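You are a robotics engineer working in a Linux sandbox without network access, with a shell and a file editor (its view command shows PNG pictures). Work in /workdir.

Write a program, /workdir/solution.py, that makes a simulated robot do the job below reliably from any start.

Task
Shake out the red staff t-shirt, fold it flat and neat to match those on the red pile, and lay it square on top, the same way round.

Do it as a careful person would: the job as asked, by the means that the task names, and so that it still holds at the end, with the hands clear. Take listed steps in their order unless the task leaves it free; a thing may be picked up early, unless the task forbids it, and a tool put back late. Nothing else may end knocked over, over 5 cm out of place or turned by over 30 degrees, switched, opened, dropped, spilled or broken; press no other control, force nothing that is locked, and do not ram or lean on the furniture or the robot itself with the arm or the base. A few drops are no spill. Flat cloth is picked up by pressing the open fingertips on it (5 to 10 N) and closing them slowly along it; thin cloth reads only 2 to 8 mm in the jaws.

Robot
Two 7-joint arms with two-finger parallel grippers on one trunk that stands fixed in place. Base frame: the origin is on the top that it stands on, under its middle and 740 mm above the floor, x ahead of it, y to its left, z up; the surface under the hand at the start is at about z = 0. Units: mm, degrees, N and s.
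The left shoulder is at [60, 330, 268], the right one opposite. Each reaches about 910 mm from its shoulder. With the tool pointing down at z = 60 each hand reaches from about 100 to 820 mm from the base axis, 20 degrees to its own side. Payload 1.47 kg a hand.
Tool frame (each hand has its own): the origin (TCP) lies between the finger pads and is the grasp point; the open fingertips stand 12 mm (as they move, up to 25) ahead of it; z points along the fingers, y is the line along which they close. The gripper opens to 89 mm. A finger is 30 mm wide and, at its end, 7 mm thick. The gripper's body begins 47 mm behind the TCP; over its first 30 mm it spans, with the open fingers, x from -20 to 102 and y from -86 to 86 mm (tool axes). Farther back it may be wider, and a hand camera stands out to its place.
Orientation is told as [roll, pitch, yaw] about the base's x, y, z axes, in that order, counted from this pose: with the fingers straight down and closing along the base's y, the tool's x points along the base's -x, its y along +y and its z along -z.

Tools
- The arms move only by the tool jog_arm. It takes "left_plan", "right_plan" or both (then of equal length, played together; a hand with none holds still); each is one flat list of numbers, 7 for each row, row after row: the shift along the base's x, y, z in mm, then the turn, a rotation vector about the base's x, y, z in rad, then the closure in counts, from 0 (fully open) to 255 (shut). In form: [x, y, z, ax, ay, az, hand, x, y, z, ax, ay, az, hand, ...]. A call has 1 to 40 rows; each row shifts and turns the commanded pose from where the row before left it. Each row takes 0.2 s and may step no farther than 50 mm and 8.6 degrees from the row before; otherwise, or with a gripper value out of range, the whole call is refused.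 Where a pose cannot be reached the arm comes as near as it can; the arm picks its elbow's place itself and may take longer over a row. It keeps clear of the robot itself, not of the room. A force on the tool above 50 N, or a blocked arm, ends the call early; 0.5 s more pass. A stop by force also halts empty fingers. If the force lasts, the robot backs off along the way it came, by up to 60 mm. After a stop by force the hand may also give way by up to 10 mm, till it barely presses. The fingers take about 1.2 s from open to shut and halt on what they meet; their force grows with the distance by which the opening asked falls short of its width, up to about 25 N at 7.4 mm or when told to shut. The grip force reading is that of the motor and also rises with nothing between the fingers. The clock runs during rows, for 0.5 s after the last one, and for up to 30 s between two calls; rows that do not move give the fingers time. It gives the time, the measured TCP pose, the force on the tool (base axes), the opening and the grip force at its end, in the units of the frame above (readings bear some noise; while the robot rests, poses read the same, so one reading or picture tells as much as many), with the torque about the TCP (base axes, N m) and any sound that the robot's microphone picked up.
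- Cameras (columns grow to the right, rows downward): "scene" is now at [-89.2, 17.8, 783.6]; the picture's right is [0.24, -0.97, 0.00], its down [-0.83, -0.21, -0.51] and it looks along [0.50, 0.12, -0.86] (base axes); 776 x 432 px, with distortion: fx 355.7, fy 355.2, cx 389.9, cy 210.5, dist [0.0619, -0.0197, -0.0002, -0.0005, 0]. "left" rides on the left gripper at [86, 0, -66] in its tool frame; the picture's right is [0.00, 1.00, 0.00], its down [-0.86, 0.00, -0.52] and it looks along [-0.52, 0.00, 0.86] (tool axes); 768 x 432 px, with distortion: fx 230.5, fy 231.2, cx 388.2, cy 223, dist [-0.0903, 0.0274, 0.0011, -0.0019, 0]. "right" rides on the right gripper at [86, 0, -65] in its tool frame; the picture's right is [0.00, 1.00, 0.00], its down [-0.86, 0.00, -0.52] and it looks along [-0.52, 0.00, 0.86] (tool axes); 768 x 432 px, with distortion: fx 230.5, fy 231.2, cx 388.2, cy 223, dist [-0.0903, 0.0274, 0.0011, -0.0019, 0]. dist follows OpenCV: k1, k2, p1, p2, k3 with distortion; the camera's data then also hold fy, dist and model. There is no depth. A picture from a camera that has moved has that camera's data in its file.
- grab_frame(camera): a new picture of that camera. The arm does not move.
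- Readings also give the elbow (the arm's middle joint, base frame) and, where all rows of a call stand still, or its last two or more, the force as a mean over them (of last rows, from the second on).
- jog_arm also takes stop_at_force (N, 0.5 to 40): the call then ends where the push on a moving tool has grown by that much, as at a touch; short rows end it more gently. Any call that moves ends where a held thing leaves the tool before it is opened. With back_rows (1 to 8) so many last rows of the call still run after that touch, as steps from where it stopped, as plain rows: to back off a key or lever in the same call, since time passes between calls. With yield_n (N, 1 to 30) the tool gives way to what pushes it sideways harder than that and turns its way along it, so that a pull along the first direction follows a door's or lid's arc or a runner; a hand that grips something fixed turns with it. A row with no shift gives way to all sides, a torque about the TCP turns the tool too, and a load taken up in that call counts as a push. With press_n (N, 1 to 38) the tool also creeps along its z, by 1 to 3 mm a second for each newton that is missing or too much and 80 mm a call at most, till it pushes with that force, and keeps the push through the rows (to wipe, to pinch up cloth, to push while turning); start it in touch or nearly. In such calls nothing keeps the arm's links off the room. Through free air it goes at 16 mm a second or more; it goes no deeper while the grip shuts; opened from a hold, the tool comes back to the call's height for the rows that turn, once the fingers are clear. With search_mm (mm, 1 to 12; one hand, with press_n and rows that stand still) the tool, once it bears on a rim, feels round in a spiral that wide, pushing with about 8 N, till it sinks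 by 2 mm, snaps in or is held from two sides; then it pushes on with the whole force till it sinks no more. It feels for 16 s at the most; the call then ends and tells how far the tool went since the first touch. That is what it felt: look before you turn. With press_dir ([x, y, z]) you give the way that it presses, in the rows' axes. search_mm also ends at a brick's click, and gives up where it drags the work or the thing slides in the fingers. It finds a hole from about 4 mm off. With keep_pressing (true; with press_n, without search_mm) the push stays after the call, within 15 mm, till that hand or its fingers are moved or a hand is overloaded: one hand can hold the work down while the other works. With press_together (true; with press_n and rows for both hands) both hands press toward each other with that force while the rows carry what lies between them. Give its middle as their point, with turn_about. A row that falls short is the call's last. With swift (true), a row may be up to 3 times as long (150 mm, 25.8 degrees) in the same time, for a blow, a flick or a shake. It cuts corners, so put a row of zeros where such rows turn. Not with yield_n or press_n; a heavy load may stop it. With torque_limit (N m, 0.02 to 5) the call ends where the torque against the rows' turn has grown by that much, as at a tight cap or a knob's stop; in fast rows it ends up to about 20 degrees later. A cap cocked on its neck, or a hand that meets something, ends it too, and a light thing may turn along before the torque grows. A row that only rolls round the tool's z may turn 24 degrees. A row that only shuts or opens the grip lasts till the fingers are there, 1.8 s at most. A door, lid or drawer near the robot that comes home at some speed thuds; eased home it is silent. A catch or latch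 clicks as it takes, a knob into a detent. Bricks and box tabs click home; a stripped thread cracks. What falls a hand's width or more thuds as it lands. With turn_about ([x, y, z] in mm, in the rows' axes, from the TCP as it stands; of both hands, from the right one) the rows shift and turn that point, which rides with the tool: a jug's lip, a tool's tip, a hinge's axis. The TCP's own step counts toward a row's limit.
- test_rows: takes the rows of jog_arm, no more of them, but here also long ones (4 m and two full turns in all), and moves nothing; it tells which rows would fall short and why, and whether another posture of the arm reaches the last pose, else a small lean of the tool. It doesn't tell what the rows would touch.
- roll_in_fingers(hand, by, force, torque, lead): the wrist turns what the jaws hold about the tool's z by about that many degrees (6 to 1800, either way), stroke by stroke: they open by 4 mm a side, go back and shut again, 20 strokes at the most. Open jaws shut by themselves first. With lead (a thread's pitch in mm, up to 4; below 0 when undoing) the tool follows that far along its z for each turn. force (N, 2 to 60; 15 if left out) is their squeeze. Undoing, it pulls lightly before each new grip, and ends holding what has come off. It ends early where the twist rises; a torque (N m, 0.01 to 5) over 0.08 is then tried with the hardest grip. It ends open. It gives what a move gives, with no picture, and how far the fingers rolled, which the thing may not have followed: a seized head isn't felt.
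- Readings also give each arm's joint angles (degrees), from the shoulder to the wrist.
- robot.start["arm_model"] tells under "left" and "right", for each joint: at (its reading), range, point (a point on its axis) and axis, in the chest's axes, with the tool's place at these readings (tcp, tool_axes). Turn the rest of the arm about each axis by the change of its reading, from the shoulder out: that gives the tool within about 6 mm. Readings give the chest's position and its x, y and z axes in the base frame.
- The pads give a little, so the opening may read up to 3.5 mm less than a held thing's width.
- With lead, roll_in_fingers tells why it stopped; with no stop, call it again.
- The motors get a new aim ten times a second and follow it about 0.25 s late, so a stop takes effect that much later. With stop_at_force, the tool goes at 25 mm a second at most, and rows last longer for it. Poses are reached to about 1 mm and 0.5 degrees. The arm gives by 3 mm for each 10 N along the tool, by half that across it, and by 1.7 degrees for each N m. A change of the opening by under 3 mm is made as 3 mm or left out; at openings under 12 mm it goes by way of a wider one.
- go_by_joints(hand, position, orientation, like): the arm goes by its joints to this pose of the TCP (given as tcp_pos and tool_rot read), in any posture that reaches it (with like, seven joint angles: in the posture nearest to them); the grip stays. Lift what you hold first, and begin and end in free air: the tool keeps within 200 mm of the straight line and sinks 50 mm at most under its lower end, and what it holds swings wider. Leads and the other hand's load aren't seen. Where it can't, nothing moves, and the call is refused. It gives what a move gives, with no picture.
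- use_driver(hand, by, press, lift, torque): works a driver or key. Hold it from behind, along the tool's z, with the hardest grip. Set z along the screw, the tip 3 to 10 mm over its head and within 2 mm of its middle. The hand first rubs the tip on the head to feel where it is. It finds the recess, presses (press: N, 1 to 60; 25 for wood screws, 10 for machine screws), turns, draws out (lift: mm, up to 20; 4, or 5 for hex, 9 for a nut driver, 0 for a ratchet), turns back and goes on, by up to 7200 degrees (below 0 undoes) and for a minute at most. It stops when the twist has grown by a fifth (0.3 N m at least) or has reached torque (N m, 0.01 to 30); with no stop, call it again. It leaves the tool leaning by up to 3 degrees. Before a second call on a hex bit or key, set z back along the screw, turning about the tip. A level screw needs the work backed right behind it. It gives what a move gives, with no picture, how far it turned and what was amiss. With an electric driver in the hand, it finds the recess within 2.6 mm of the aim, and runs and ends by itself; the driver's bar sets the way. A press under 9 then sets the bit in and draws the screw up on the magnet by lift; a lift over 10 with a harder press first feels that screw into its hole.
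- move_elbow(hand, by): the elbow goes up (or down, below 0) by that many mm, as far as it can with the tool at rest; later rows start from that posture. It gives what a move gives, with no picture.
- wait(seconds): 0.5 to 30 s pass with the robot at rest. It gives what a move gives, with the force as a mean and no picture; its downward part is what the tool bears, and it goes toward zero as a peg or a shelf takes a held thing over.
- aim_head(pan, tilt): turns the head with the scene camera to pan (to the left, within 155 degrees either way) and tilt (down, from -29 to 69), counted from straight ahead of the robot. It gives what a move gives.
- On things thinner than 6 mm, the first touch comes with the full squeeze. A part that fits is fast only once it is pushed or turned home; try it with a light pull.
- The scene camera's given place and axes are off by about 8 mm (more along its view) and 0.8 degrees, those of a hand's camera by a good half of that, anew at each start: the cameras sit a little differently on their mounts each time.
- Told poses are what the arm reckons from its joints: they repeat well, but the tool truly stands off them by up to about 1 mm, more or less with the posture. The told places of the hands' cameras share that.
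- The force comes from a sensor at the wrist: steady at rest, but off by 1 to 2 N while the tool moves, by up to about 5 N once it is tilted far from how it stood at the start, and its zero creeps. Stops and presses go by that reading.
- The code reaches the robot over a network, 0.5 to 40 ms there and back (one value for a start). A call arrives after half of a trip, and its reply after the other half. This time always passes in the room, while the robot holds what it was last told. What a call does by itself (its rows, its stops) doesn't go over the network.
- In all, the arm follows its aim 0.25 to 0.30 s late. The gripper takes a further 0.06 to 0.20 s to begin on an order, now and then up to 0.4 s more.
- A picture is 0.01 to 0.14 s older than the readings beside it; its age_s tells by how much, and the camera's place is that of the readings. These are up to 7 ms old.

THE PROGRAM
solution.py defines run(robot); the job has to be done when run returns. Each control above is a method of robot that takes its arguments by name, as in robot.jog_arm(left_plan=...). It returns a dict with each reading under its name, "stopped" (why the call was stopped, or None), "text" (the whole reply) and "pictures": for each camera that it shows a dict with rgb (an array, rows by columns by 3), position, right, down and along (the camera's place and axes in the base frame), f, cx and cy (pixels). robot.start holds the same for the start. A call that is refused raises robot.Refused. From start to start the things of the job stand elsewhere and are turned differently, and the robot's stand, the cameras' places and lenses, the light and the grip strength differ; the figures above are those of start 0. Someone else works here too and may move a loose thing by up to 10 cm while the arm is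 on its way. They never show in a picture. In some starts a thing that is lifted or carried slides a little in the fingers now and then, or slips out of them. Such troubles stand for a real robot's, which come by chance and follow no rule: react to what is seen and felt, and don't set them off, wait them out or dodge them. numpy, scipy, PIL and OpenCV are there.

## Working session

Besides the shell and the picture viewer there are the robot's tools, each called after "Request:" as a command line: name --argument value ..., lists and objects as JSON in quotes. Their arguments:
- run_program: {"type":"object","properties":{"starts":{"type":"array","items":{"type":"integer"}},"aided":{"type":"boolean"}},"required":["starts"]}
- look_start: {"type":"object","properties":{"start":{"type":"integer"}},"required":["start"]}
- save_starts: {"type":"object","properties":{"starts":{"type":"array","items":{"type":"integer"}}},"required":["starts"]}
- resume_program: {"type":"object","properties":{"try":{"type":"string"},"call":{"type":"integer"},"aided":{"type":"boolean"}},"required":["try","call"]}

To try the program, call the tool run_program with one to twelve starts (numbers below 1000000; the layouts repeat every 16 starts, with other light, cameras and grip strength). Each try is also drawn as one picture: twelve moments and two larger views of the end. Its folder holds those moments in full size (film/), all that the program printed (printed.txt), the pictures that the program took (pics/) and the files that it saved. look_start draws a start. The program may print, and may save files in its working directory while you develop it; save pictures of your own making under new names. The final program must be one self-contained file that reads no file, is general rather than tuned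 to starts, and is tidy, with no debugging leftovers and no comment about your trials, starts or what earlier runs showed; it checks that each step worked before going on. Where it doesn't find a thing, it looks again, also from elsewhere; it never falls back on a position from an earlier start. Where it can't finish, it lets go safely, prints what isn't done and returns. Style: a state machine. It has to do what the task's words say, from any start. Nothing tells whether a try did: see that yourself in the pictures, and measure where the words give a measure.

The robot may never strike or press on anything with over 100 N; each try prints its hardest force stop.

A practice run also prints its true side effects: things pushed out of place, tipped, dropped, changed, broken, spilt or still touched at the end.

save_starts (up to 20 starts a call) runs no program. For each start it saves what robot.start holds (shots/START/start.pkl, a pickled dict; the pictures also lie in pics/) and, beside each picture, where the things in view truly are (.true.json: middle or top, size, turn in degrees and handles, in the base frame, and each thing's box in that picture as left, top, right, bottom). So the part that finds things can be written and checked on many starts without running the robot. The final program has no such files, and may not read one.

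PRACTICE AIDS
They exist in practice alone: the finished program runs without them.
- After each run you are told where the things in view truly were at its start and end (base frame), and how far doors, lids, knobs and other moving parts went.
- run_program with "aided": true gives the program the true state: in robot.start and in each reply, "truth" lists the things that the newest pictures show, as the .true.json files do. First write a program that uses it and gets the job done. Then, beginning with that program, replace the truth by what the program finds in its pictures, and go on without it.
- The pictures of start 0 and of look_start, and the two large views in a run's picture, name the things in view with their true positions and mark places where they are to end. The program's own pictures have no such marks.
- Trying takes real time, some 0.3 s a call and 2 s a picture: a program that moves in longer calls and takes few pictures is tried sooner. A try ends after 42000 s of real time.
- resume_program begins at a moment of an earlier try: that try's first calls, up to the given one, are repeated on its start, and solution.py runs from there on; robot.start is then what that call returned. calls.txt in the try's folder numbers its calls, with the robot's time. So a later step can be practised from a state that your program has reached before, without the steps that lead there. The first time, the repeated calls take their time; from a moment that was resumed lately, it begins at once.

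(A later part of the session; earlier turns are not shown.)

```bash
cd /workdir && cat dev/job.py
```

```text
# ----------------------------------------------------------------- the job

PARK = {"left": vec(280, 330, 380), "right": vec(330, -420, 380)}
ELBOW_OUT = {"left": [42, -54, -20, 129, -17, 103, -154], "right": [49, -54, -36, 122, -29, 104, -162]}
TABLE_GAZES = ((0, 55), (-35, 50), (35, 50))
CURTAIN_GAZE = (0, 36)
BEFORE_PINCH = 27.0     # height of the TCP over flat cloth at which open fingertips are about to touch it
HANG_YAWS = (-80, -110, -55, -80)      # turns of the right hand that may bring the lowest corner to lie flat
FLAT_CORNER = 104       # angle that a corner fills at the least if it is not folded over
CORNER_THICKNESS = 5.8  # opening of the jaws with one corner in them, at the most
MOST_SETBACKS = 8


def note(*a): pass
VAR = {}


class Job:
    """Each state is a method that returns the next state."""

    def __init__(self, robot):
        self.arms = Arms(robot)
        self.pile = None
        self.sighting = None        # the pile as the head's camera last saw it
        self.gaze = TABLE_GAZES[0]
        self.length = None          # how far the shirt hangs down from the right hand
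        self.span = None            # distance between the hands at which the cloth is about to be taut
        self.shoulder = None        # where the shirt can be taken up again while it lies flat
        self.lays = 0               # tries at the first corner from the present hold
        self.corner_tries = 0       # tries at the second

    def run(self):
        state, setbacks = self.survey, 0
        while state is not None:
            note("==", state.__name__)
            try:
                state = state()
            except (Setback, self.arms.robot.Refused) as trouble:
                print(f"{state.__name__}: {trouble}")
                note("setback", trouble)
                if state == self.give_up:
                    return
                setbacks += 1
                state = self.recover if setbacks <= VAR.get("most", MOST_SETBACKS) else self.give_up

    # ---- shared steps

    def both(self, waypoints, **options):
        """Carries the shirt along waypoints(hand, side)."""
        self.arms.carry({h: waypoints(h, SIDE[h]) for h in HANDS}, **options)

    def park(self):
        """Takes the open hands out of the way, with the elbows turned outward."""
        arms = self.arms
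        arms.move({h: [Pose(arms.pos(h) + max(0, 250 - arms.pos(h)[2]) * UP, grip=OPEN),
                       Pose(rot=tool(100 * SIDE[h])) if arms.turned(h) else Pose(),
                       Pose(PARK[h], tool())] for h in HANDS})
        for hand in HANDS:
            if np.abs(arms.joints(hand) - ELBOW_OUT[hand]).max() > 10:
                arms.swing(hand, PARK[hand], 0, ELBOW_OUT[hand])

    def let_go(self, away, grip=120):
        arms = self.arms
        arms.move({h: [Pose(grip=grip), Pose(arms.pos(h) + away)] for h in HANDS})

    def stretch(self, most, pull, step):
        """Parts the hands until the cloth between them is taut. Gives their distance."""
        arms = self.arms
        line = arms.pos("left") - arms.pos("right")
        span = np.linalg.norm(line)
        line /= span

        def tension():
            return (arms.force("right") - arms.force("left")) @ line / 2
        while span < most and tension() < pull:
            span += step
            self.both(lambda h, s: Pose(arms.pos(h) + s * step / 2 * line))
        return span

    # ---- finding the pile

    def follow_pile(self):
        """Looks whether the pile has been shifted, and keeps track of it. True if it has."""
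        before = self.sighting
        now = find_pile(self.arms.look_ahead(*self.gaze), before.logo, 220)
        note("follow", now and (np.round(now.logo - before.logo), round(now.azimuth - before.azimuth, 1),
                                round(now.length - before.length), round(now.width - before.width)))
        if now is None or max(abs(now.length - before.length), abs(now.width - before.width)) > 20:
            return False
        if np.linalg.norm(now.logo - before.logo) < 4 and abs(wrap(now.azimuth - before.azimuth)) < 2:
            return False
        self.pile, self.sighting = self.pile.shifted(before, now), now
        return True

    def survey(self):
        """Finds the pile, feels its height, and learns on it how the right hand's camera sits."""
        arms = self.arms
        self.park()
        for self.gaze in TABLE_GAZES:
            rough = find_pile(arms.look_ahead(*self.gaze), vec(450, 0, 35), 550)
            if rough is not None:
                break
        else:
            raise Setback("the pile is not in sight")
        arms.mount_errors.clear()
        cams = []
        for along, across, up, turn in ((0, 110, 340, 90), (-130, 0, 300, 0), (-60, -60, 300, -90), (-110, 50, 220, 45)):
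            arms.move({"right": camera_over(rough.at(along, across, up), wrap(rough.azimuth) + turn)})
            cams.append(arms.look("right"))
        arms.move({"right": Pose(rough.at(0, 0, 50), grip=SHUT)})
        arms.touch(["right"], 4)
        near = vec(*rough.logo[:2], arms.pos("right")[2] - TIP)
        self.park()
        marks = [find_logo(cam, near, 150) for cam in cams]
        if any(mark is None or np.linalg.norm(mark - near) > 50 for mark in marks):
            raise Setback("the pile was not where it had been seen")
        error = mount_error(cams, marks, near[2])
        sightings = [find_pile(remounted(cam, error), near, 150) for cam in cams[:2]]
        if None in sightings:
            raise Setback("the pile could not be measured")
        self.pile, self.sighting = Pile.between(sightings), rough
        note("pile", self.pile, "error", np.round(error * [57, 57, 57, 1, 1, 1], 2))
        if self.follow_pile():
            self.pile = None
            raise Setback("the pile was shifted while it was measured")
        arms.mount_errors["right"] = error
        return self.grab

    # ---- opening the shirt

    def find_heap(self, cam):
        """The middle of the loose shirt, a spot on its top, and the yaw at which to take it.

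        Both are counted from the heap's longest tail, so that they turn with the heap.
        """
        view = View.flat(cam, vec(400, 0, 55), 0, (330, 520), 3.0)
        heap = loose_cloth(cam, view, self.pile, 8000)
        inner = [] if heap is None else view.points[~view.grown(~heap, 15)]
        if len(inner) == 0:
            return None
        middle = view.centre(heap)
        offsets = view.points[heap] - middle
        radii = np.linalg.norm(offsets, axis=1)
        tail = azimuth_of(offsets[radii > radii.max() - 8].mean(0))
        away = level(tail - 129)
        spot = middle + 0.55 * (offsets @ away).max() * away
        yaw = (tail + 112 + 130) % 180 - 130
        return middle, inner[np.argmin(np.linalg.norm(inner - spot, axis=1))], yaw

    def grab(self):
        """Takes the heap by its top."""
        arms = self.arms
        found = next(filter(None, (self.find_heap(arms.look_ahead(*gaze)) for gaze in TABLE_GAZES)), None)
        if found is not None:
            arms.swing_elbow_up("right", vec(*found[0][:2], 300), 0)
        for height in (98, 65, 35):
            if found is not None:
                arms.move({"right": Pose(vec(*found[0][:2], 300), tool(0, -5), OPEN)})
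                found = self.find_heap(arms.look("right"))
            if found is None:
                raise Setback("the shirt is not in sight")
            _, spot, yaw = found
            note("heap", found[0].round(), spot.round(), round(yaw))
            arms.move({"right": [Pose(vec(*spot[:2], 200), tool(yaw)), Pose(vec(*spot[:2], height)), Pose(grip=SHUT)]})
            if arms.holds("right"):
                self.lays = self.corner_tries = 0
                return self.hang
        raise Setback("the heap could not be gripped")

    def take_shoulder(self):
        """Takes up the flat shirt again beside its neck."""
        arms, spot = self.arms, self.shoulder
        self.shoulder = None
        arms.swing_elbow_up("right", spot + 250 * UP, 0)
        arms.move({"right": [Pose(spot + 200 * UP, grip=150), Pose(spot + BEFORE_PINCH * UP)]})
        if not arms.pinch(["right"]):
            raise Setback("the shoulder could not be pinched")
        self.lays = self.corner_tries = 0
        return self.hang

    def find_trailing_tip(self, hand, outward, sharp):
        """The tip of the cloth on the table that lies farthest toward `outward`, as seen from close by.

        From there it is looked for toward `sharp`, along which no edge of it runs.
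        """
        arms = self.arms
        cam = arms.look_ahead(*TABLE_GAZES[0])
        view = View.flat(cam, vec(330, 0, 5), 0, (210, 230), 2.0)
        cloth = loose_cloth(cam, view, self.pile, 2000)
        tip = None if cloth is None else find_tip(view, cloth, outward)
        if tip is not None:
            note("trailing", tip.point.round(), round(tip.inward))
            arms.carry({hand: Pose(tip.point + 15 * level(outward) + 120 * UP, tool(outward), 80)})
            view = View.flat(arms.look(hand), tip.point, 0, (130, 130), 1.5)
            tip = find_tip(view, cloth_of(view), sharp, tip.point)
        note("tip", tip and (tip.point.round(), round(tip.inward), round(tip.angle)))
        return tip

    def pinch_tip(self, hand, tip):
        """Pinches a corner with the jaws closing across the hem, so that the hem is not gathered."""
        hem = tip.inward - VAR.get("skew", 55) * SIDE[hand]
        spot = tip.point + VAR.get("a", 17) * level(hem) + VAR.get("b", 28) * level(hem + 90 * SIDE[hand])
        spot[2] = BEFORE_PINCH
        self.arms.carry({hand: [Pose(spot + 40 * UP, tool(hem + 180), VAR.get("grip", 80)), Pose(spot)]})
        return self.arms.pinch([hand])

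    def hang(self):
        """Lets the shirt hang from the right hand, and sees how far down it reaches."""
        arms = self.arms
        if self.lays == len(HANG_YAWS):
            raise Setback("no corner could be taken from this hold")
        turn, top = HANG_YAWS[self.lays], vec(290, 40, 800)
        self.lays += 1
        arms.carry({"right": [Pose(vec(*arms.pos("right")[:2], 400)), Pose(vec(300, 40, 500), tool(turn)), Pose(top, tool(turn, 70, 45)), Pose()],
                    "left": [Pose(vec(330, 350, 300), tool(90), 80), Pose(vec(400, 380, 250), tool(140)),
                             Pose(vec(420, 380, 150), tool(180, 50, -100)), Pose()]}, rows=[1, 1, 1, 3])
        found = lowest_tip(arms.look("left"), self.pile, top + vec(15, 15), level(0), 200)
        if found is None:
            raise Setback("the shirt does not hang from the hand")
        self.length = np.clip(top[2] - found[1], 400, 740)
        note("hang", found[0].round(), round(self.length))
        return self.first_corner

    def first_corner(self):
        """Draws the hanging shirt's lowest corner over the table, for the left hand to take."""
        arms, heading, turn = self.arms, -48, HANG_YAWS[self.lays - 1]
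        start = vec(225, 85, self.length + 15)
        end = start + 370 * level(heading) - 225 * UP
        arms.carry({"right": [Pose(p, reaching("right", p, turn, least, 45)) for p, least in
                              ((start + 40 * UP, 50), (start, 45), (end, 10))],
                    "left": [Pose(vec(330, 370, 250), tool(130)), Pose(), Pose()]})
        tip = self.find_trailing_tip("left", heading + 180, heading + 164)
        choosy = self.lays < len(HANG_YAWS) - 1
        if tip is None or choosy and tip.angle < FLAT_CORNER:
            return self.hang
        if not self.pinch_tip("left", tip):
            arms.carry({"left": Pose(arms.pos("left") + 30 * UP, grip=80)})
            return self.hang
        arms.carry({"left": Pose(vec(300, 100, 250)), "right": Pose(vec(400, -220, 480), tool())})
        note("first width", arms.width("left"))
        if arms.width("left") > CORNER_THICKNESS:
            return self.drop_corner
        self.span = self.length - 100
        return self.second_corner

    def drop_corner(self):
        """The left hand has caught more than a corner, and lets go of it."""
        arms = self.arms
        arms.carry({"left": [Pose(vec(300, 100, 200), tool(90)), Pose(grip=80), Pose(vec(280, 250, 300))],
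                    "right": [Pose(vec(340, -80, 500), tool()), Pose(), Pose()]})
        return self.hang

    def second_corner(self):
        """The shirt hangs stretched between the hands. The right one changes over to its lowest tip."""
        arms, span = self.arms, self.span

        def curtain(x, left_y, z):
            ends = {"left": vec(x, left_y, z), "right": vec(x, left_y - np.sqrt(span ** 2 - 50 ** 2), z + 50)}
            return {h: Pose(ends[h], reaching(h, ends[h], yaw)) for h, yaw in (("left", 90), ("right", 0))}
        arms.carry(curtain(440, span / 2, 620))
        span = self.stretch(820, pull=1.4, step=20) - 10
        left = arms.pos("left")
        found = lowest_tip(arms.look_ahead(*CURTAIN_GAZE), self.pile, vec(425, 0, 700), level(90), 450, bias=0.6)
        note("curtain", round(span), found and (found[0].round(), "depth", round(left[2] - found[0][2])))
        depth = 0 if found is None else left[2] - found[0][2]
        if depth < 280 and self.corner_tries == 0 and self.lays < len(HANG_YAWS) - 1:
            return self.drop_corner
        if depth < 220:
            raise Setback("no corner hangs down between the hands")
        aside = np.clip(left[1] - found[0][1], 120, 300)
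        path = [curtain(x, aside, depth + z) for x, z in ((240, 90), (195, 30), (260, -10), (520, -185))]
        self.both(lambda h, s: [poses[h] for poses in path])
        drop = self.pile.at(0, 0, 100)
        arms.carry({"right": [Pose(drop), Pose(grip=60), Pose(drop + vec(-40, 0, 150))]})
        arms.swing_elbow_up("right", vec(420, -250, 290), -130)
        self.corner_tries += 1
        for _ in range(2):
            tip = self.find_trailing_tip("right", 155, 155)
            if tip is not None and self.pinch_tip("right", tip):
                return self.shake_out
            arms.carry({"right": [Pose(arms.pos("right") + 100 * UP, grip=80), Pose(vec(420, -250, 290), tool(-130))]})
        raise Setback("the second corner could not be pinched")

    def shake_out(self):
        """Holds the shirt up, shakes it, and sees whether it hangs open from its hem."""
        arms = self.arms
        arms.carry({"left": [Pose(vec(400, 200, 350), tool(90, 10)), Pose(vec(330, 178, 760), tool(70, 55))],
                    "right": [Pose(vec(330, -130, 350), tool(-120, 10)), Pose(vec(330, -178, 760), tool(-70, 55))]})
        self.span = self.stretch(500, pull=2.6, step=10)
        up = {h: arms.pos(h) for h in HANDS}
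        self.both(lambda h, s: [Pose(up[h] - 110 * UP), Pose(), Pose(up[h]), Pose()] * 2, step=150, swift=True)
        fill, front = hangs_open(arms.look_ahead(*CURTAIN_GAZE), up["left"], up["right"])
        note("open", round(self.span), round(fill, 2), front)
        if self.span < 500 and fill > 0.9:
            return self.spread
        if self.corner_tries >= 2:
            raise Setback("the shirt would not hang open")
        self.span -= 10
        return self.second_corner

    # ---- folding

    def abreast(self, middle, half, turn, path, **options):
        """Carries the shirt along the pile's length, one hand on each side of the line `middle`.

        The path gives (along, up) of the fingertips: once for both, or the left's and then the right's.
        """
        def waypoints(hand, side):
            places = [p[:2] if hand == "left" else p[-2:] for p in path]
            tips = [self.pile.at(along, middle + side * half, up) for along, up in places]
            yaw = wrap(self.pile.azimuth + 180) + side * turn
            return [fingertips(tip, reaching(hand, tip + TIP * UP, yaw)) for tip in tips]
        self.both(waypoints, **options)

    def look_down(self, along, across):
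        """A picture of the shirt from above. The left hand waits beside it."""
        pile, yaw = self.pile, wrap(self.pile.azimuth + 90)
        self.arms.swing_elbow_up("left", pile.at(-90, 420, 200), wrap(pile.azimuth - 90))
        self.arms.swing_elbow_up("right", camera_over(pile.at(along, across, 330), yaw).pos, yaw)
        return self.arms.look("right")

    def cloth_on_line(self, cam, middle, azimuth, reach):
        """Where the cloth begins and ends on a level line, counted from its middle."""
        view = View.flat(cam, middle, azimuth, (reach, 12), 1.5)
        strips = view.blobs(view.opened(view.red, 6), 400)
        if not strips:
            raise Setback("the shirt does not lie where it was laid")
        return view.s[strips[0]].min(), view.s[strips[0]].max()

    def pinch_pair(self, spots, yaws, grip):
        arms = self.arms
        arms.move({h: [Pose(vec(*spots[h][:2], 200), tool(yaws[h]), grip), Pose(spots[h] + BEFORE_PINCH * UP)] for h in HANDS})
        if not arms.pinch(HANDS):
            self.let_go(100 * UP, grip)
            raise Setback("the flat shirt could not be pinched")
        self.shoulder = None

    def spread(self):
        """Lays the shirt half on the pile, with its top tucked under and its hem over the table's edge."""
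        table, half = -self.pile.centre[2], self.span / 2 - 4
        self.abreast(440, half, 80, [(-190, 640)])
        self.follow_pile()
        self.abreast(136, half, 80, [(0, 680), (45, 670), (55, 625), (180, 520), (160, 488),
                                     (-298, 61, -298, 81), (-323, 30 + table, -323, 21)], step=40)
        self.let_go(120 * UP, 100)
        return self.fold_in_half

    def fold_in_half(self):
        """Lifts the shirt by its waist and lays it down doubled, with the chest on top."""
        pile, table = self.pile, -self.pile.centre[2]
        logo = find_logo(self.look_down(0, 170), pile.at(10, 125), 150)
        if logo is None:
            self.shoulder = pile.at(45, 190, table)
            raise Setback("the shirt lies on its face")
        along, across = pile.place_of(logo)
        note("spread logo", round(along), round(across))
        self.shoulder = pile.at(along, min(across - 60, 90))
        waist = along - 128
        edge = self.cloth_on_line(self.arms.look("left"), pile.at(waist, 330, table + 4), pile.azimuth - 90, 110)
        near, far = min(across + 198, 330 + edge[1] - 28), max(across - 192, 330 + edge[1] - 420, 30 - pile.width / 2)
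        note("edge", round(330 + edge[1] - across))
        self.pinch_pair({"left": pile.at(waist, near, table), "right": pile.at(waist, far)},
                        {h: wrap(pile.azimuth + 180) + 90 * SIDE[h] for h in HANDS}, 110)
        middle = 115 + (near + far) / 2 - across
        self.abreast(middle, (near - far) / 2, 90, [(-38, 160), (62, 400)])
        half = self.stretch(470, pull=1.2, step=8) / 2
        note("half", round(half))
        self.abreast(middle, half, 90,
                     [(197, 401), (197, 356, 192, 356), (167, 311, 132, 311), (-103, 46, -138, 46), (-163, 16 + table, -163, 16)], step=35)
        self.let_go(100 * UP - 30 * level(pile.azimuth))
        return self.fold_sides

    def fold_sides(self):
        """Lifts the doubled shirt along one side's fold, and lays it on the pile, the other side tucked under."""
        pile, table = self.pile, -self.pile.centre[2]
        cam = self.look_down(-10, 240)
        logo = find_logo(cam, pile.at(-60, 115, 8), 120)
        if logo is None:
            raise Setback("the doubled shirt does not show its print")
        along, across = pile.place_of(logo)
        self.shoulder = pile.at(along + 205, across - 80, 5)
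        line = across + 136
        fold, shoulder = self.cloth_on_line(cam, pile.at(0, line, table + 10), pile.azimuth, 260)
        ends = {"left": fold + 30, "right": min(shoulder - 25, fold + 276)}
        note("sheet logo", round(along), round(across), "ends", round(fold), round(shoulder))
        yaws = {"left": wrap(pile.azimuth + 180), "right": wrap(pile.azimuth)}
        self.pinch_pair({h: pile.at(ends[h], line + (5 if h == "right" else 0), table + 7) for h in HANDS}, yaws, 85)

        def sideways(path, toward=None, **options):
            """The path gives the fingertips' along, across and up, and the least lean. Pairs are (left, right)."""
            def waypoint(hand, place):
                along, across, up, lean = (np.broadcast_to(value, 2)[HANDS.index(hand)] for value in place)
                tip = self.pile.at(along + ends[hand] - ends["left"], across, up)
                return fingertips(tip, reaching(hand, tip + TIP * UP, yaws[hand], lean, toward))
            self.both(lambda h, s: [waypoint(h, place) for place in path], **options)
        sideways([(-135, 200, 200, 0), (-135, 170, 450, 0), (-200, 260, 500, 0), (-330, 350, 500, 10)])
        self.follow_pile()
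        AL, DZ = VAR.get("al", -110), VAR.get("dz", 15)
        sideways([(-200, 240, 522, 0), (AL, 140, 522, 0)])
        sideways([(AL, 100, 522, 0), (AL, 78, 478, 0), (AL, -65, 360 + DZ / 2, 0), (AL, -157, 274 + DZ, 0),
                  (AL - 6, -102, 258 + DZ / 2, 0), (-134, (77, 70), 92, 20), (-139, (124, 116), 18, 30)], pile.azimuth + 90, step=35)
        self.let_go(60 * UP + 50 * level(pile.azimuth - 90), 150)
        return self.pat

    def pat(self):
        """Pats down the two corners where the folds cross."""
        arms, pile = self.arms, self.pile
        arms.move({"left": Pose(pile.at(-150, 400, 250), grip=OPEN), "right": Pose(pile.at(60, 170, 200), grip=SHUT)})
        for across in (105, -115):
            spot = pile.at(-150, across, 60)
            arms.move({"right": [Pose(spot + 60 * UP, reaching("right", spot + 40 * UP, -90)), Pose(spot)]})
            arms.touch(["right"], 5)
            arms.move({"right": Pose(spot + 60 * UP)})
        return self.inspect

    def inspect(self):
        """Measures from two sides how the folded shirt lies on the pile."""
        arms, pile = self.arms, self.pile
        arms.move({"right": Pose(arms.pos("right") + 50 * UP, grip=OPEN)})
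        sightings = []
        for along, across, up, turn in ((0, 110, 360, 90), (-150, 0, 300, 0)):
            arms.move({"right": camera_over(pile.at(along, across, up), wrap(pile.azimuth + turn))})
            sightings.append(find_pile(arms.look("right"), pile.logo + 24 * UP, 150))
        self.park()
        self.shoulder = pile.at(130, -95, 20)
        if None in sightings:
            raise Setback("the folded shirt is not square")
        stack = Pile.between(sightings)
        shift = np.abs(pile.place_of(stack.centre))
        overhang = max(shift + [(stack.length - pile.length) / 2, (stack.width - pile.width) / 2])
        astray = abs(pile.place_of(stack.logo)[1] - pile.place_of(pile.logo)[1])
        note("packet", np.round(pile.place_of(stack.centre)), round(stack.length - pile.length), round(stack.width - pile.width),
             "overhang", round(overhang), "logo", np.round(np.subtract(pile.place_of(stack.logo), pile.place_of(pile.logo))))
        note("end", arms.look_ahead(-15, 52) and "")
        if max(overhang, astray) > 25:
            raise Setback(f"the folded shirt lies {max(overhang, astray):.0f} mm off the pile's edges")
        print("The shirt lies folded on the pile.")
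        return None

    # ---- setbacks

    def put_down(self):
        """Lowers what the hands hold into a heap beside the pile, and clears the hands."""
        arms = self.arms
        held = [h for h in HANDS if arms.holds(h)]
        if held:
            spot = self.pile.at(-10, 310)
            places = {h: spot + 75 * SIDE[h] * (len(held) - 1) * level(90) for h in held}

            def above(hand, height):
                pos = vec(*places[hand][:2], height)
                return Pose(pos, reaching(hand, pos, 80 * SIDE[hand]))
            free = {h: Pose(PARK[h], grip=OPEN) for h in HANDS if h not in held}
            if free:
                arms.move({h: [Pose(arms.pos(h) + 100 * UP), pose] for h, pose in free.items()})
            arms.move({h: [above(h, 700), above(h, 110), Pose(grip=OPEN)] for h in held})
        self.park()

    def recover(self):
        """Finds the way back into the work after a setback."""
        if self.pile is None:
            return self.survey
        if self.arms.holds("right") and self.corner_tries == 0 and self.lays < len(HANG_YAWS):
            return self.drop_corner if self.arms.holds("left") else self.hang
        self.put_down()
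        self.follow_pile()
        return self.grab if self.shoulder is None else self.take_shoulder

    def give_up(self):
        print("Not done: the shirt does not lie neatly folded on the pile.")
        self.put_down()
        return None


def run(robot):
    Job(robot).run()
```

```bash
cd /workdir && cat dev/base.py dev/arms.py
```

```text
"""Shake out a crumpled t-shirt, fold it and lay it on its pile."""
from dataclasses import dataclass

import cv2
import numpy as np
from scipy.optimize import least_squares
from scipy.spatial.transform import Rotation

HANDS = ("left", "right")
SIDE = {"left": 1, "right": -1}
OPEN, SHUT = 0, 255
TIP = 25.0          # shut fingertips ahead of the TCP
TOOL_DOWN = np.diag([-1.0, 1.0, -1.0])
UP = np.array([0.0, 0.0, 1.0])
SHOULDER = {hand: np.array([60.0, 330.0 * SIDE[hand], 268.0]) for hand in HANDS}


# ---------------------------------------------------------------- geometry

def vec(x, y, z=0.0):
    return np.array([x, y, z], float)


def level(azimuth):
    """The level unit vector at this azimuth."""
    return vec(np.cos(np.radians(azimuth)), np.sin(np.radians(azimuth)))


def azimuth_of(v):
    return np.degrees(np.arctan2(v[1], v[0]))


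def wrap(angle):
    return (angle + 180.0) % 360.0 - 180.0


def tool(yaw=0.0, tilt=0.0, toward=0.0):
    """A tool turned by yaw, whose fingers then lean by tilt toward an azimuth."""
    lean = Rotation.from_rotvec(-np.radians(tilt) * level(toward + 90))
    return (lean * Rotation.from_euler("z", yaw, degrees=True)).as_matrix() @ TOOL_DOWN


def reaching(hand, pos, yaw, least=0, toward=None):
    """A tool turned by yaw that leans no more than the arm needs to reach pos with ease."""
    d = pos - SHOULDER[hand]

    def arm_length(rot):
        wrist = d - 247 * rot[:, 2]
        axial = wrist @ rot[:, 2]
        return np.hypot(axial, np.linalg.norm(wrist - axial * rot[:, 2]) - 76)
    options = [tool(yaw, tilt, azimuth_of(d) if toward is None else toward) for tilt in range(least, 80, 2)]
    return next((rot for rot in options if arm_length(rot) < 600), min(options, key=arm_length))


def project(cam, points):
    """Pixels of base-frame points; far outside the picture where unseen."""
    d = np.asarray(points, float) - cam["position"]
    depth = d @ cam["along"]
    x = d @ cam["right"] / np.maximum(depth, 1.0)
    y = d @ cam["down"] / np.maximum(depth, 1.0)
    k1, k2, p1, p2, k3 = cam["dist"]
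    r2 = x * x + y * y
    gain = 1 + k1 * r2 + k2 * r2 ** 2 + k3 * r2 ** 3
    u = cam["f"] * (x * gain + 2 * p1 * x * y + p2 * (r2 + 2 * x * x)) + cam["cx"]
    v = cam["fy"] * (y * gain + p1 * (r2 + 2 * y * y) + 2 * p2 * x * y) + cam["cy"]
    corner = (cam["cx"] ** 2 + cam["cy"] ** 2) / cam["f"] ** 2
    unseen = (depth <= 1.0) | (r2 > 1.4 * corner)
    return np.stack([np.where(unseen, -1e4, u), np.where(unseen, -1e4, v)], -1)


def axes_of(cam):
    return np.stack([cam["right"], cam["down"], cam["along"]], 1)


def remounted(cam, error):
    """The camera, turned by error[:3] and shifted by error[3:] in its own axes."""
    right, down, along = (axes_of(cam) @ Rotation.from_rotvec(error[:3]).as_matrix()).T
    return {**cam, "right": right, "down": down, "along": along,
            "position": cam["position"] + axes_of(cam) @ error[3:]}


def mount_error(cams, marks, height):
    """How a hand camera sits off its mount, from where it saw one mark of known height."""
    usual = np.array([0.005, 0.005, 0.005, 3.0, 3.0, 6.0])
    sights = [axes_of(cam).T @ (mark - cam["position"]) for cam, mark in zip(cams, marks)]

    def misfit(error):
        spots = []
        for cam, sight in zip(cams, sights):
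            cam = remounted(cam, error)
            ray = axes_of(cam) @ sight
            spots.append(cam["position"] + ray * (height - cam["position"][2]) / ray[2])
        return np.concatenate([(spots - np.mean(spots, 0)).ravel(), error / usual])
    return least_squares(misfit, np.zeros(6), x_scale=usual).x


# ------------------------------------------------------------------ vision

class View:
    """A picture redrawn to scale on a plane.

    Rows run along `ahead`, columns along `aside`, both counted in mm from `origin`.
    """

    def __init__(self, cam, origin, ahead, aside, reach, pixel=2.0):
        self.origin, self.ahead, self.aside, self.pixel = origin, ahead, aside, pixel
        self.s, self.t = np.meshgrid(np.arange(-reach[0], reach[0] + 0.1, pixel),
                                     np.arange(-reach[1], reach[1] + 0.1, pixel), indexing="ij")
        self.points = self.point(self.s[..., None], self.t[..., None])
        uv = project(cam, self.points).astype(np.float32)
        height, width = cam["rgb"].shape[:2]
        self.seen = (uv >= 0).all(-1) & (uv[..., 0] < width - 1) & (uv[..., 1] < height - 1)
        smooth = cv2.GaussianBlur(cam["rgb"].astype(np.float32), (0, 0), 0.6)
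        self.rgb = cv2.remap(smooth, uv[..., 0], uv[..., 1], cv2.INTER_LINEAR) + 4.0
        r, g, b = np.moveaxis(self.rgb, -1, 0)
        self.red = self.seen & (r > 1.6 * g) & (g - b < 0.2 * (r - b))

    @classmethod
    def flat(cls, cam, origin, azimuth, reach, pixel=2.0):
        return cls(cam, origin, level(azimuth), level(azimuth + 90), reach, pixel)

    def point(self, s, t):
        return self.origin + s * self.ahead + t * self.aside

    def centre(self, mask):
        return self.points[mask].mean(0)

    def area(self, mask):
        return mask.sum() * self.pixel ** 2

    def disc(self, size):
        n = 2 * int(size / self.pixel / 2) + 1
        return cv2.getStructuringElement(cv2.MORPH_ELLIPSE, (n, n))

    def opened(self, mask, size):
        return cv2.morphologyEx(mask.astype(np.uint8), cv2.MORPH_OPEN, self.disc(size)) > 0

    def closed(self, mask, size):
        return cv2.morphologyEx(mask.astype(np.uint8), cv2.MORPH_CLOSE, self.disc(size)) > 0

    def grown(self, mask, by):
        return cv2.dilate(mask.astype(np.uint8), self.disc(2 * by)) > 0

    def blobs(self, mask, least):
        """The connected parts of a mask of at least that area, the largest first."""
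        _, labels, stats, _ = cv2.connectedComponentsWithStats(mask.astype(np.uint8), connectivity=4)
        areas = stats[1:, cv2.CC_STAT_AREA] * self.pixel ** 2
        return [labels == i + 1 for i in np.argsort(-areas) if areas[i] >= least]


# ------------------------------------------------------------------ motion

class Setback(Exception):
    """A step did not work; the shirt has to be taken up afresh."""


@dataclass
class Pose:
    """A waypoint of one hand. What is left out stays as it is."""
    pos: np.ndarray = None
    rot: np.ndarray = None
    grip: int = None


def fingertips(at, rot):
    """The waypoint that brings the shut fingertips to a point."""
    return Pose(at - TIP * rot[:, 2], rot)


def camera_over(point, yaw):
    """The waypoint that brings an upright hand's camera to a point."""
    return Pose(point + 86 * level(yaw) - 66 * UP, tool(yaw))


class Arms:
    """Moves the hands through waypoints and keeps the latest readings."""

    def __init__(self, robot):
        self.robot = robot
        self.now = robot.start
        self.aim = {h: self.measured(h) for h in HANDS}
        self.mount_errors = {}
        self.grip = {h: int(np.clip(255 * (1 - self.width(h) / 89), 0, 255)) for h in HANDS}

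    def measured(self, hand):
        rot = Rotation.from_euler("xyz", self.now[hand + "_tool_rot"], degrees=True).as_matrix()
        return np.array(self.now[hand + "_tcp_pos"], float), rot @ TOOL_DOWN

    def pos(self, hand):
        return self.aim[hand][0].copy()

    def width(self, hand):
        return self.now[hand + "_width"]

    def force(self, hand):
        return np.array(self.now[hand + "_force"], float)

    def joints(self, hand):
        return np.array(self.now[hand + "_joint angles"], float)

    def turned(self, hand):
        """Whether the hand is turned far from straight ahead."""
        return self.aim[hand][1][1, 1] < 0

    def holds(self, hand):
        return self.grip[hand] == SHUT and self.width(hand) > 0.6

    def look(self, camera):
        cam = self.robot.grab_frame(camera=camera)["pictures"][camera]
        return remounted(cam, self.mount_errors.get(camera, np.zeros(6)))

    def look_ahead(self, pan, tilt):
        if np.abs(np.subtract(self.now["head pan, tilt"], (pan, tilt))).max() > 1:
            self.now = self.robot.aim_head(pan=pan, tilt=tilt)
        return self.look("scene")

    def legs(self, hand, path):
        """The shift, turn and closure of each leg of a path, and the pose at its end."""
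        (pos, rot), grip, legs = self.aim[hand], self.grip[hand], []
        for pose in path:
            to_pos = pos if pose.pos is None else pose.pos
            to_rot = rot if pose.rot is None else pose.rot
            grip = grip if pose.grip is None else pose.grip
            legs.append((to_pos - pos, Rotation.from_matrix(to_rot @ rot.T).as_rotvec(), grip))
            pos, rot = to_pos, to_rot
        return legs, (pos, rot)

    def move(self, paths, step=48.0, turn=8.4, rows=1, **options):
        """Plays the hands' paths together, leg by leg. True if they arrived."""
        plans = {h: self.legs(h, p if isinstance(p, list) else [p]) for h, p in paths.items()}
        counts = np.max([[max(np.linalg.norm(shift) / step, np.degrees(np.linalg.norm(swing)) / turn)
                          for shift, swing, _ in legs] for legs, _ in plans.values()], 0)
        counts = np.maximum(np.ceil(counts), rows).astype(int)
        table = {h: [[*(shift / n), *(swing / n), grip]
                     for (shift, swing, grip), n in zip(legs, counts) for _ in range(n)]
                 for h, (legs, _) in plans.items()}
        for first in range(0, counts.sum(), 40):
            chunk = {h + "_plan": [float(x) for row in table[h][first:first + 40] for x in row] for h in table}
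            self.now = self.robot.jog_arm(**chunk, **options)
            if self.now["stopped"]:
                break
        arrived = not self.now["stopped"]
        for hand, (legs, end) in plans.items():
            self.grip[hand] = legs[-1][2]
            pos, rot = self.measured(hand)
            off = (np.linalg.norm(pos - end[0]) > 12
                   or Rotation.from_matrix(rot @ end[1].T).magnitude() > np.radians(5))
            pressed = "press_n" in options
            self.aim[hand] = (pos, rot) if off or pressed or self.now["stopped"] else end
            arrived = arrived and (pressed or not off)
        return arrived

    def carry(self, paths, **options):
        """Moves, and makes sure that the hands have arrived and still hold what they held."""
        held = [h for h in HANDS if self.holds(h)]
        arrived = self.move(paths, **options)
        if any(self.grip[h] == SHUT and not self.holds(h) for h in held):
            raise Setback("the shirt slipped out of the fingers")
        if not arrived:
            raise Setback("a hand did not get where it was sent")

    def touch(self, hands, force):
        """Lets the fingertips sink until they bear on what lies under them."""
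        for _ in range(6):
            self.move({h: Pose() for h in hands}, rows=4, press_n=force)
            if all(self.force(h)[2] > force / 2 for h in hands):
                return
        raise Setback("the fingertips found nothing to bear on")

    def pinch(self, hands):
        """Presses the open fingertips on flat cloth and closes them along it."""
        self.touch(hands, 6)
        self.move({h: [Pose(), Pose(grip=SHUT)] for h in hands}, press_n=6)
        return all(self.holds(h) for h in hands)

    def swing(self, hand, pos, yaw, like):
        """Takes a free hand by the joints to an upright pose, in the posture nearest to `like`."""
        self.now = self.robot.go_by_joints(hand=hand, position=[float(x) for x in pos],
                                           orientation=[0, 0, float(yaw)], like=[float(q) for q in like])
        self.aim[hand] = self.measured(hand)

    def swing_elbow_up(self, hand, pos, yaw):
        """The same with the elbow on top. Long series of rows let it drift outward and down."""
        inward = -SIDE[hand] * azimuth_of(pos - SHOULDER[hand])
        self.swing(hand, pos, yaw, [inward, 0, 0, 110, 0, 70, inward + SIDE[hand] * yaw - 180])
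```

```bash
cd /workdir && cat dev/see.py; cat dev/build.py dev/e2.py; cat tools/sheet.py tools/sm.sh tools/pk.py; ls runs | tail -30
```

```text
def filled(mask):
    """The mask with its holes shut."""
    outlines, _ = cv2.findContours(mask.astype(np.uint8), cv2.RETR_EXTERNAL, cv2.CHAIN_APPROX_NONE)
    return cv2.drawContours(np.zeros(mask.shape, np.uint8), outlines, -1, 1, cv2.FILLED) > 0


def cloth_of(view):
    """Red cloth, with its print."""
    red = view.opened(view.red, 6)
    holes = filled(red) & ~red
    for hole in view.blobs(holes, 26000):
        holes &= ~hole
    return red | holes


def ink_of(view):
    """The pale print that red cloth surrounds."""
    cloth = filled(view.closed(view.opened(view.red, 4), 16))
    inside = cloth & view.seen & ~view.red
    for gap in view.blobs(inside, 26000):
        inside &= ~gap
    if not inside.any():
        return inside
    green = view.rgb[..., 1]
    dark = np.median(green[cloth & view.red])
    pale = np.percentile(green[inside], 90)
    return inside & (green > max((dark + pale) / 2, 1.5 * dark))


def logos_in(view):
    """The solid parts of prints, the largest first."""
    return view.blobs(view.opened(ink_of(view), 14), 1500)


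@dataclass
class Pile:
    """The top shirt of the pile: the middle of its top, and where its collar points."""
    centre: np.ndarray
    azimuth: float
    length: float
    width: float
    logo: np.ndarray

    @classmethod
    def between(cls, sightings):
        """The mean of several sightings."""
        centre, length, width, logo, collar = (np.mean(values, 0) for values in zip(
            *[(p.centre, p.length, p.width, p.logo, level(p.azimuth)) for p in sightings]))
        return cls(centre, azimuth_of(collar) % 360, length, width, logo)

    def at(self, along, across, up=0.0):
        """A point counted toward the collar, toward the left hand's side, and upward."""
        return self.centre + along * level(self.azimuth) + across * level(self.azimuth - 90) + up * UP

    def place_of(self, point):
        """How far a point lies toward the collar and toward the left hand's side."""
        d = point - self.centre
        return d @ level(self.azimuth), d @ level(self.azimuth - 90)

    def shifted(self, before, after):
        """The pile after the move that two sightings by one camera show."""
        turn = wrap(after.azimuth - before.azimuth)
        logo = self.logo + after.logo - before.logo
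        centre = logo + Rotation.from_euler("z", turn, degrees=True).apply(self.centre - self.logo)
        return Pile(centre, (self.azimuth + turn) % 360, self.length, self.width, logo)

    def covers(self, points, margin):
        d = points - self.centre
        return ((np.abs(d @ level(self.azimuth)) < self.length / 2 + margin)
                & (np.abs(d @ level(self.azimuth + 90)) < self.width / 2 + margin))


def find_logo(cam, near, reach):
    """The middle of the largest print on the level plane through `near`."""
    view = View.flat(cam, near, 0, (reach, reach), 2.0)
    logos = logos_in(view)
    return view.centre(logos[0]) if logos else None


def shirt_around(cam, logo):
    """The folded shirt that bears this print."""
    view = View.flat(cam, logo, 0, (340, 340), 1.5)
    middle = (view.s.shape[0] // 2, view.s.shape[1] // 2)
    shirt = [b for b in view.blobs(view.opened(cloth_of(view), 30), 30000) if b[middle]]
    if not shirt:
        return None
    shirt = view.grown(shirt[0], 12) & cloth_of(view)
    (x, y), sides, turn = cv2.minAreaRect(view.points[shirt][:, :2].astype(np.float32))
    length, width = max(sides), min(sides)
    if view.area(shirt) < 0.85 * length * width:
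        return None
    centre = vec(x, y, logo[2])
    azimuth = turn if sides[0] > sides[1] else turn + 90
    if (logo - centre) @ level(azimuth) > 0:                    # the print lies toward the folded end
        azimuth += 180
    return Pile(centre, azimuth % 360, length, width, logo)


def find_pile(cam, near, reach):
    """The folded shirt on the level plane through `near`."""
    view = View.flat(cam, near, 0, (reach, reach), 2.0)
    shirts = (shirt_around(cam, view.centre(logo)) for logo in logos_in(view))
    return next((shirt for shirt in shirts if shirt is not None), None)


def hidden_by(pile, cam, view, margin):
    """The part of a view that the pile takes up."""
    hidden = np.zeros(view.red.shape, bool)
    sight = view.points - cam["position"]
    for z in np.linspace(0, pile.centre[2], 4):
        reach = (z - cam["position"][2]) / np.minimum(sight[..., 2:], -1.0)
        hidden |= pile.covers(cam["position"] + reach * sight, margin)
    return hidden


def loose_cloth(cam, view, pile, least):
    """The largest piece of red cloth in a view, apart from the pile."""
    cloth = cloth_of(view) & ~hidden_by(pile, cam, view, 20)
    pieces = view.blobs(cloth, least)
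    return pieces[0] if pieces else None


@dataclass
class Tip:
    """A tip of cloth on the table: the azimuth from it into the cloth, and the angle that the cloth fills around it."""
    point: np.ndarray
    inward: float
    angle: float


def find_tip(view, cloth, outward, near=None):
    """The tip of the cloth that lies farthest along `outward`."""
    points = view.points[view.opened(cloth, 8)]
    options = points if near is None else points[np.linalg.norm(points - near, axis=1) < 70]
    if len(options) == 0:
        return None
    reach = options @ level(outward)
    point = options[reach > reach.max() - 4].mean(0)
    around = np.linalg.norm(view.points - point, axis=-1) < 55
    return Tip(point, azimuth_of(view.centre(cloth & around) - point), 360 * cloth[around].mean())


def hangs_open(cam, left, right):
    """How much of the space under the two hands the cloth fills, and its print if that shows."""
    view = View(cam, (left + right) / 2 - 330 * UP, UP, level(azimuth_of(left - right)), (330, 330), 3.0)
    half = np.linalg.norm(left - right) / 2
    under = (np.abs(view.t) < half - 50) & (view.s > -170) & (view.s < 250)
    fill = (cloth_of(view) & under).sum() / under.sum()
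    logos = [view.centre(b) - view.origin for b in logos_in(view)]
    logos = [p for p in logos if abs(p @ view.aside) < 70 and p[2] > -190]
    return fill, bool(logos)


def lowest_tip(cam, pile, top, aside, reach, bias=0.0):
    """The tip of cloth that hangs lowest in the upright plane through `top`, and its lowest point.

    With a bias, tips that lie farther along `aside` count as lower.
    """
    view = View(cam, vec(top[0], top[1], top[2] / 2), UP, aside, (top[2] / 2, reach), 3.0)
    cloth = loose_cloth(cam, view, pile, 8000)
    if cloth is None:
        return None
    points = view.points[view.opened(cloth, 9)]
    depth = bias * (points @ aside) - points[:, 2]
    return points[depth > depth.max() - 4].mean(0), points[:, 2].min()
"""build.py dev [python for VAR] -> self-contained solution.py with logging;  build.py final -> tidy solution.py"""
import sys,ast,re
src=''.join(open(f'/workdir/dev/{p}.py').read() for p in ('base','see','arms','job'))
open('/workdir/dev/core.py','w').write(src)
if sys.argv[1]=='final':
    drop=set()
    for n in ast.walk(ast.parse(src)):
        if isinstance(n,ast.Expr) and isinstance(n.value,ast.Call) and getattr(n.value.func,'id','')=='note': drop|=set(range(n.lineno,n.end_lineno+1))
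    src=''.join(l for i,l in enumerate(src.splitlines(True),1) if i not in drop)
    src=src.replace('def note(*a): pass\nVAR = {}\n\n\n','')
    src=re.sub(r'VAR\.get\("\w+", ([^()]*)\)',r'\1',src)
    assert 'VAR' not in src and 'note(' not in src
else:
    spy=open('/workdir/dev/exp.py').read(); spy=spy[spy.index('class Spy'):spy.index('def drive')]
    src=src[:src.index('def run(robot):')]+'''import os,re
def log(*a):
    with open('log.txt','a') as f: print(*a,file=f)
note=log
'''+spy+'''def run(robot):
    n=int(re.search(r'start(\\d+)',os.getcwd()).group(1))
    job=setup(n); log('var',VAR)
    job(Spy(robot)).run()
'''+(open(sys.argv[2]).read() if len(sys.argv)>2 else 'def setup(n): return Job\n')
open('/workdir/solution.py','w').write(src); compile(src,'s','exec')
def setup(n):
    VAR.update([dict(),dict(grip=125,b=22),dict(skew=30,grip=110,a=19,b=12)][n%3],most=0)
    VAR.update([dict(),dict(al=-104,dz=28)][n%2]); return Job
import sys,glob,re; sys.path[:0]=['/workdir/tools','/workdir/dev']
from pv import *
LAY={**{k:'A' for k in (0,4,5,6,7,8,11,14,15)},1:'B',12:'B',2:'C',3:'D',9:'D',13:'D',10:'E'}
# usage: sheet.py out cols z scale reach run starts|all picks   pick = state:cam:index
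def pics(d):
    """state -> list of (camera, file)"""
    files=sorted(glob.glob(d+'/pics/*.png')); files=[f for f in files if not f.split('/')[-1].startswith('000')]
    out=[]; st=None; k=0
    for l in open(d+'/log.txt'):
        if l.startswith('=='): st=l.split()[1]
        if l.startswith('  pic'):
            out.append((st,l.split()[1],files[k],l)); k+=1
    return out
def pick(d,p):
    st,cam,i=p.split(':'); f=[x[2] for x in pics(d) if x[0]==st and x[1]==cam]
    try: return f[int(i)]
    except IndexError: return None
def dirs(run,starts):
    ds=sorted(glob.glob(f'runs/{run}_start*'),key=lambda d:int(d.split('start')[1]))
    return [d for d in ds if starts=='all' or d.split('start')[1] in starts.split(',')]
def layout(d): return LAY[int(d.split('start')[1])%16]
if __name__=='__main__':
    out,cols,z,sc,reach,run,starts=sys.argv[1:8]; ims=[]
    for d in dirs(run,starts):
        for p in sys.argv[8:]:
            f=pick(d,p)
            if not f: continue
            if z=='raw':
                im=cv2.imread(f); r=list(map(int,reach.split(','))); im=cv2.resize(im[r[1]:r[3],r[0]:r[2]],None,fx=float(sc),fy=float(sc),interpolation=cv2.INTER_AREA)
                cv2.putText(im,d.split('start')[1]+'/'+f.split('/')[-1][:-4],(4,14),0,0.5,(0,255,255),1); ims.append(im)
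            else: ims.append(pv(f,float(z),PC[layout(d)],float(sc),tuple(map(int,reach.split(',')))))
    sheet(ims,int(cols),out)
#!/bin/bash
# summary of a run's notes
for d in $(ls -d runs/$1_start* | sort -t t -k3 -n); do echo "${d#*start}: $(grep -E "^(${2:-var|open|spread logo|edge|half|sheet logo|curtain|hang|   !!|setback})" $d/log.txt | sed 's/np.float64//g; s/array//g; s/  */ /g; s/(([^)]*), .depth., /d/; s/hang \[[^]]*\]/hang/' | cut -c1-110| tr '\n' ';')"; done
"""true corners of finished packets in pile axes"""
import sys; sys.path[:0]=['/workdir/tools','/workdir/dev']
from sheet import *
for d in dirs(sys.argv[1],'all'):
    L=open(d+'/log.txt').read()
    if '== inspect' not in L: continue
    m=re.search(r'pic right own (.*) neck (.*) top (.*) corners (\[\[.*?\]\])(.*)',L[L.rindex('== inspect'):])
    if not m: continue
    P=Pile(vec(*PC[layout(d)],39),226.,372,286,None); f=lambda p:'(%4d %4d %2d)'%(*P.place_of(np.array(p,float)),p[2])
    print(d.split('start')[1],'top',m.group(3),'neck',f(eval(m.group(2))),'C',*map(f,eval(m.group(4))),'own',*map(f,eval(m.group(1))),m.group(5))
028_start169
028_start170
028_start172
028_start173
028_start174
028_start175
029_start200
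029_start201
029_start202
029_start203
029_start204
029_start205
029_start206
029_start207
029_start208
029_start209
029_start210
029_start211
030_start176
030_start177
030_start178
030_start179
030_start180
030_start181
030_start182
030_start183
030_start184
030_start185
030_start186
030_start187
```

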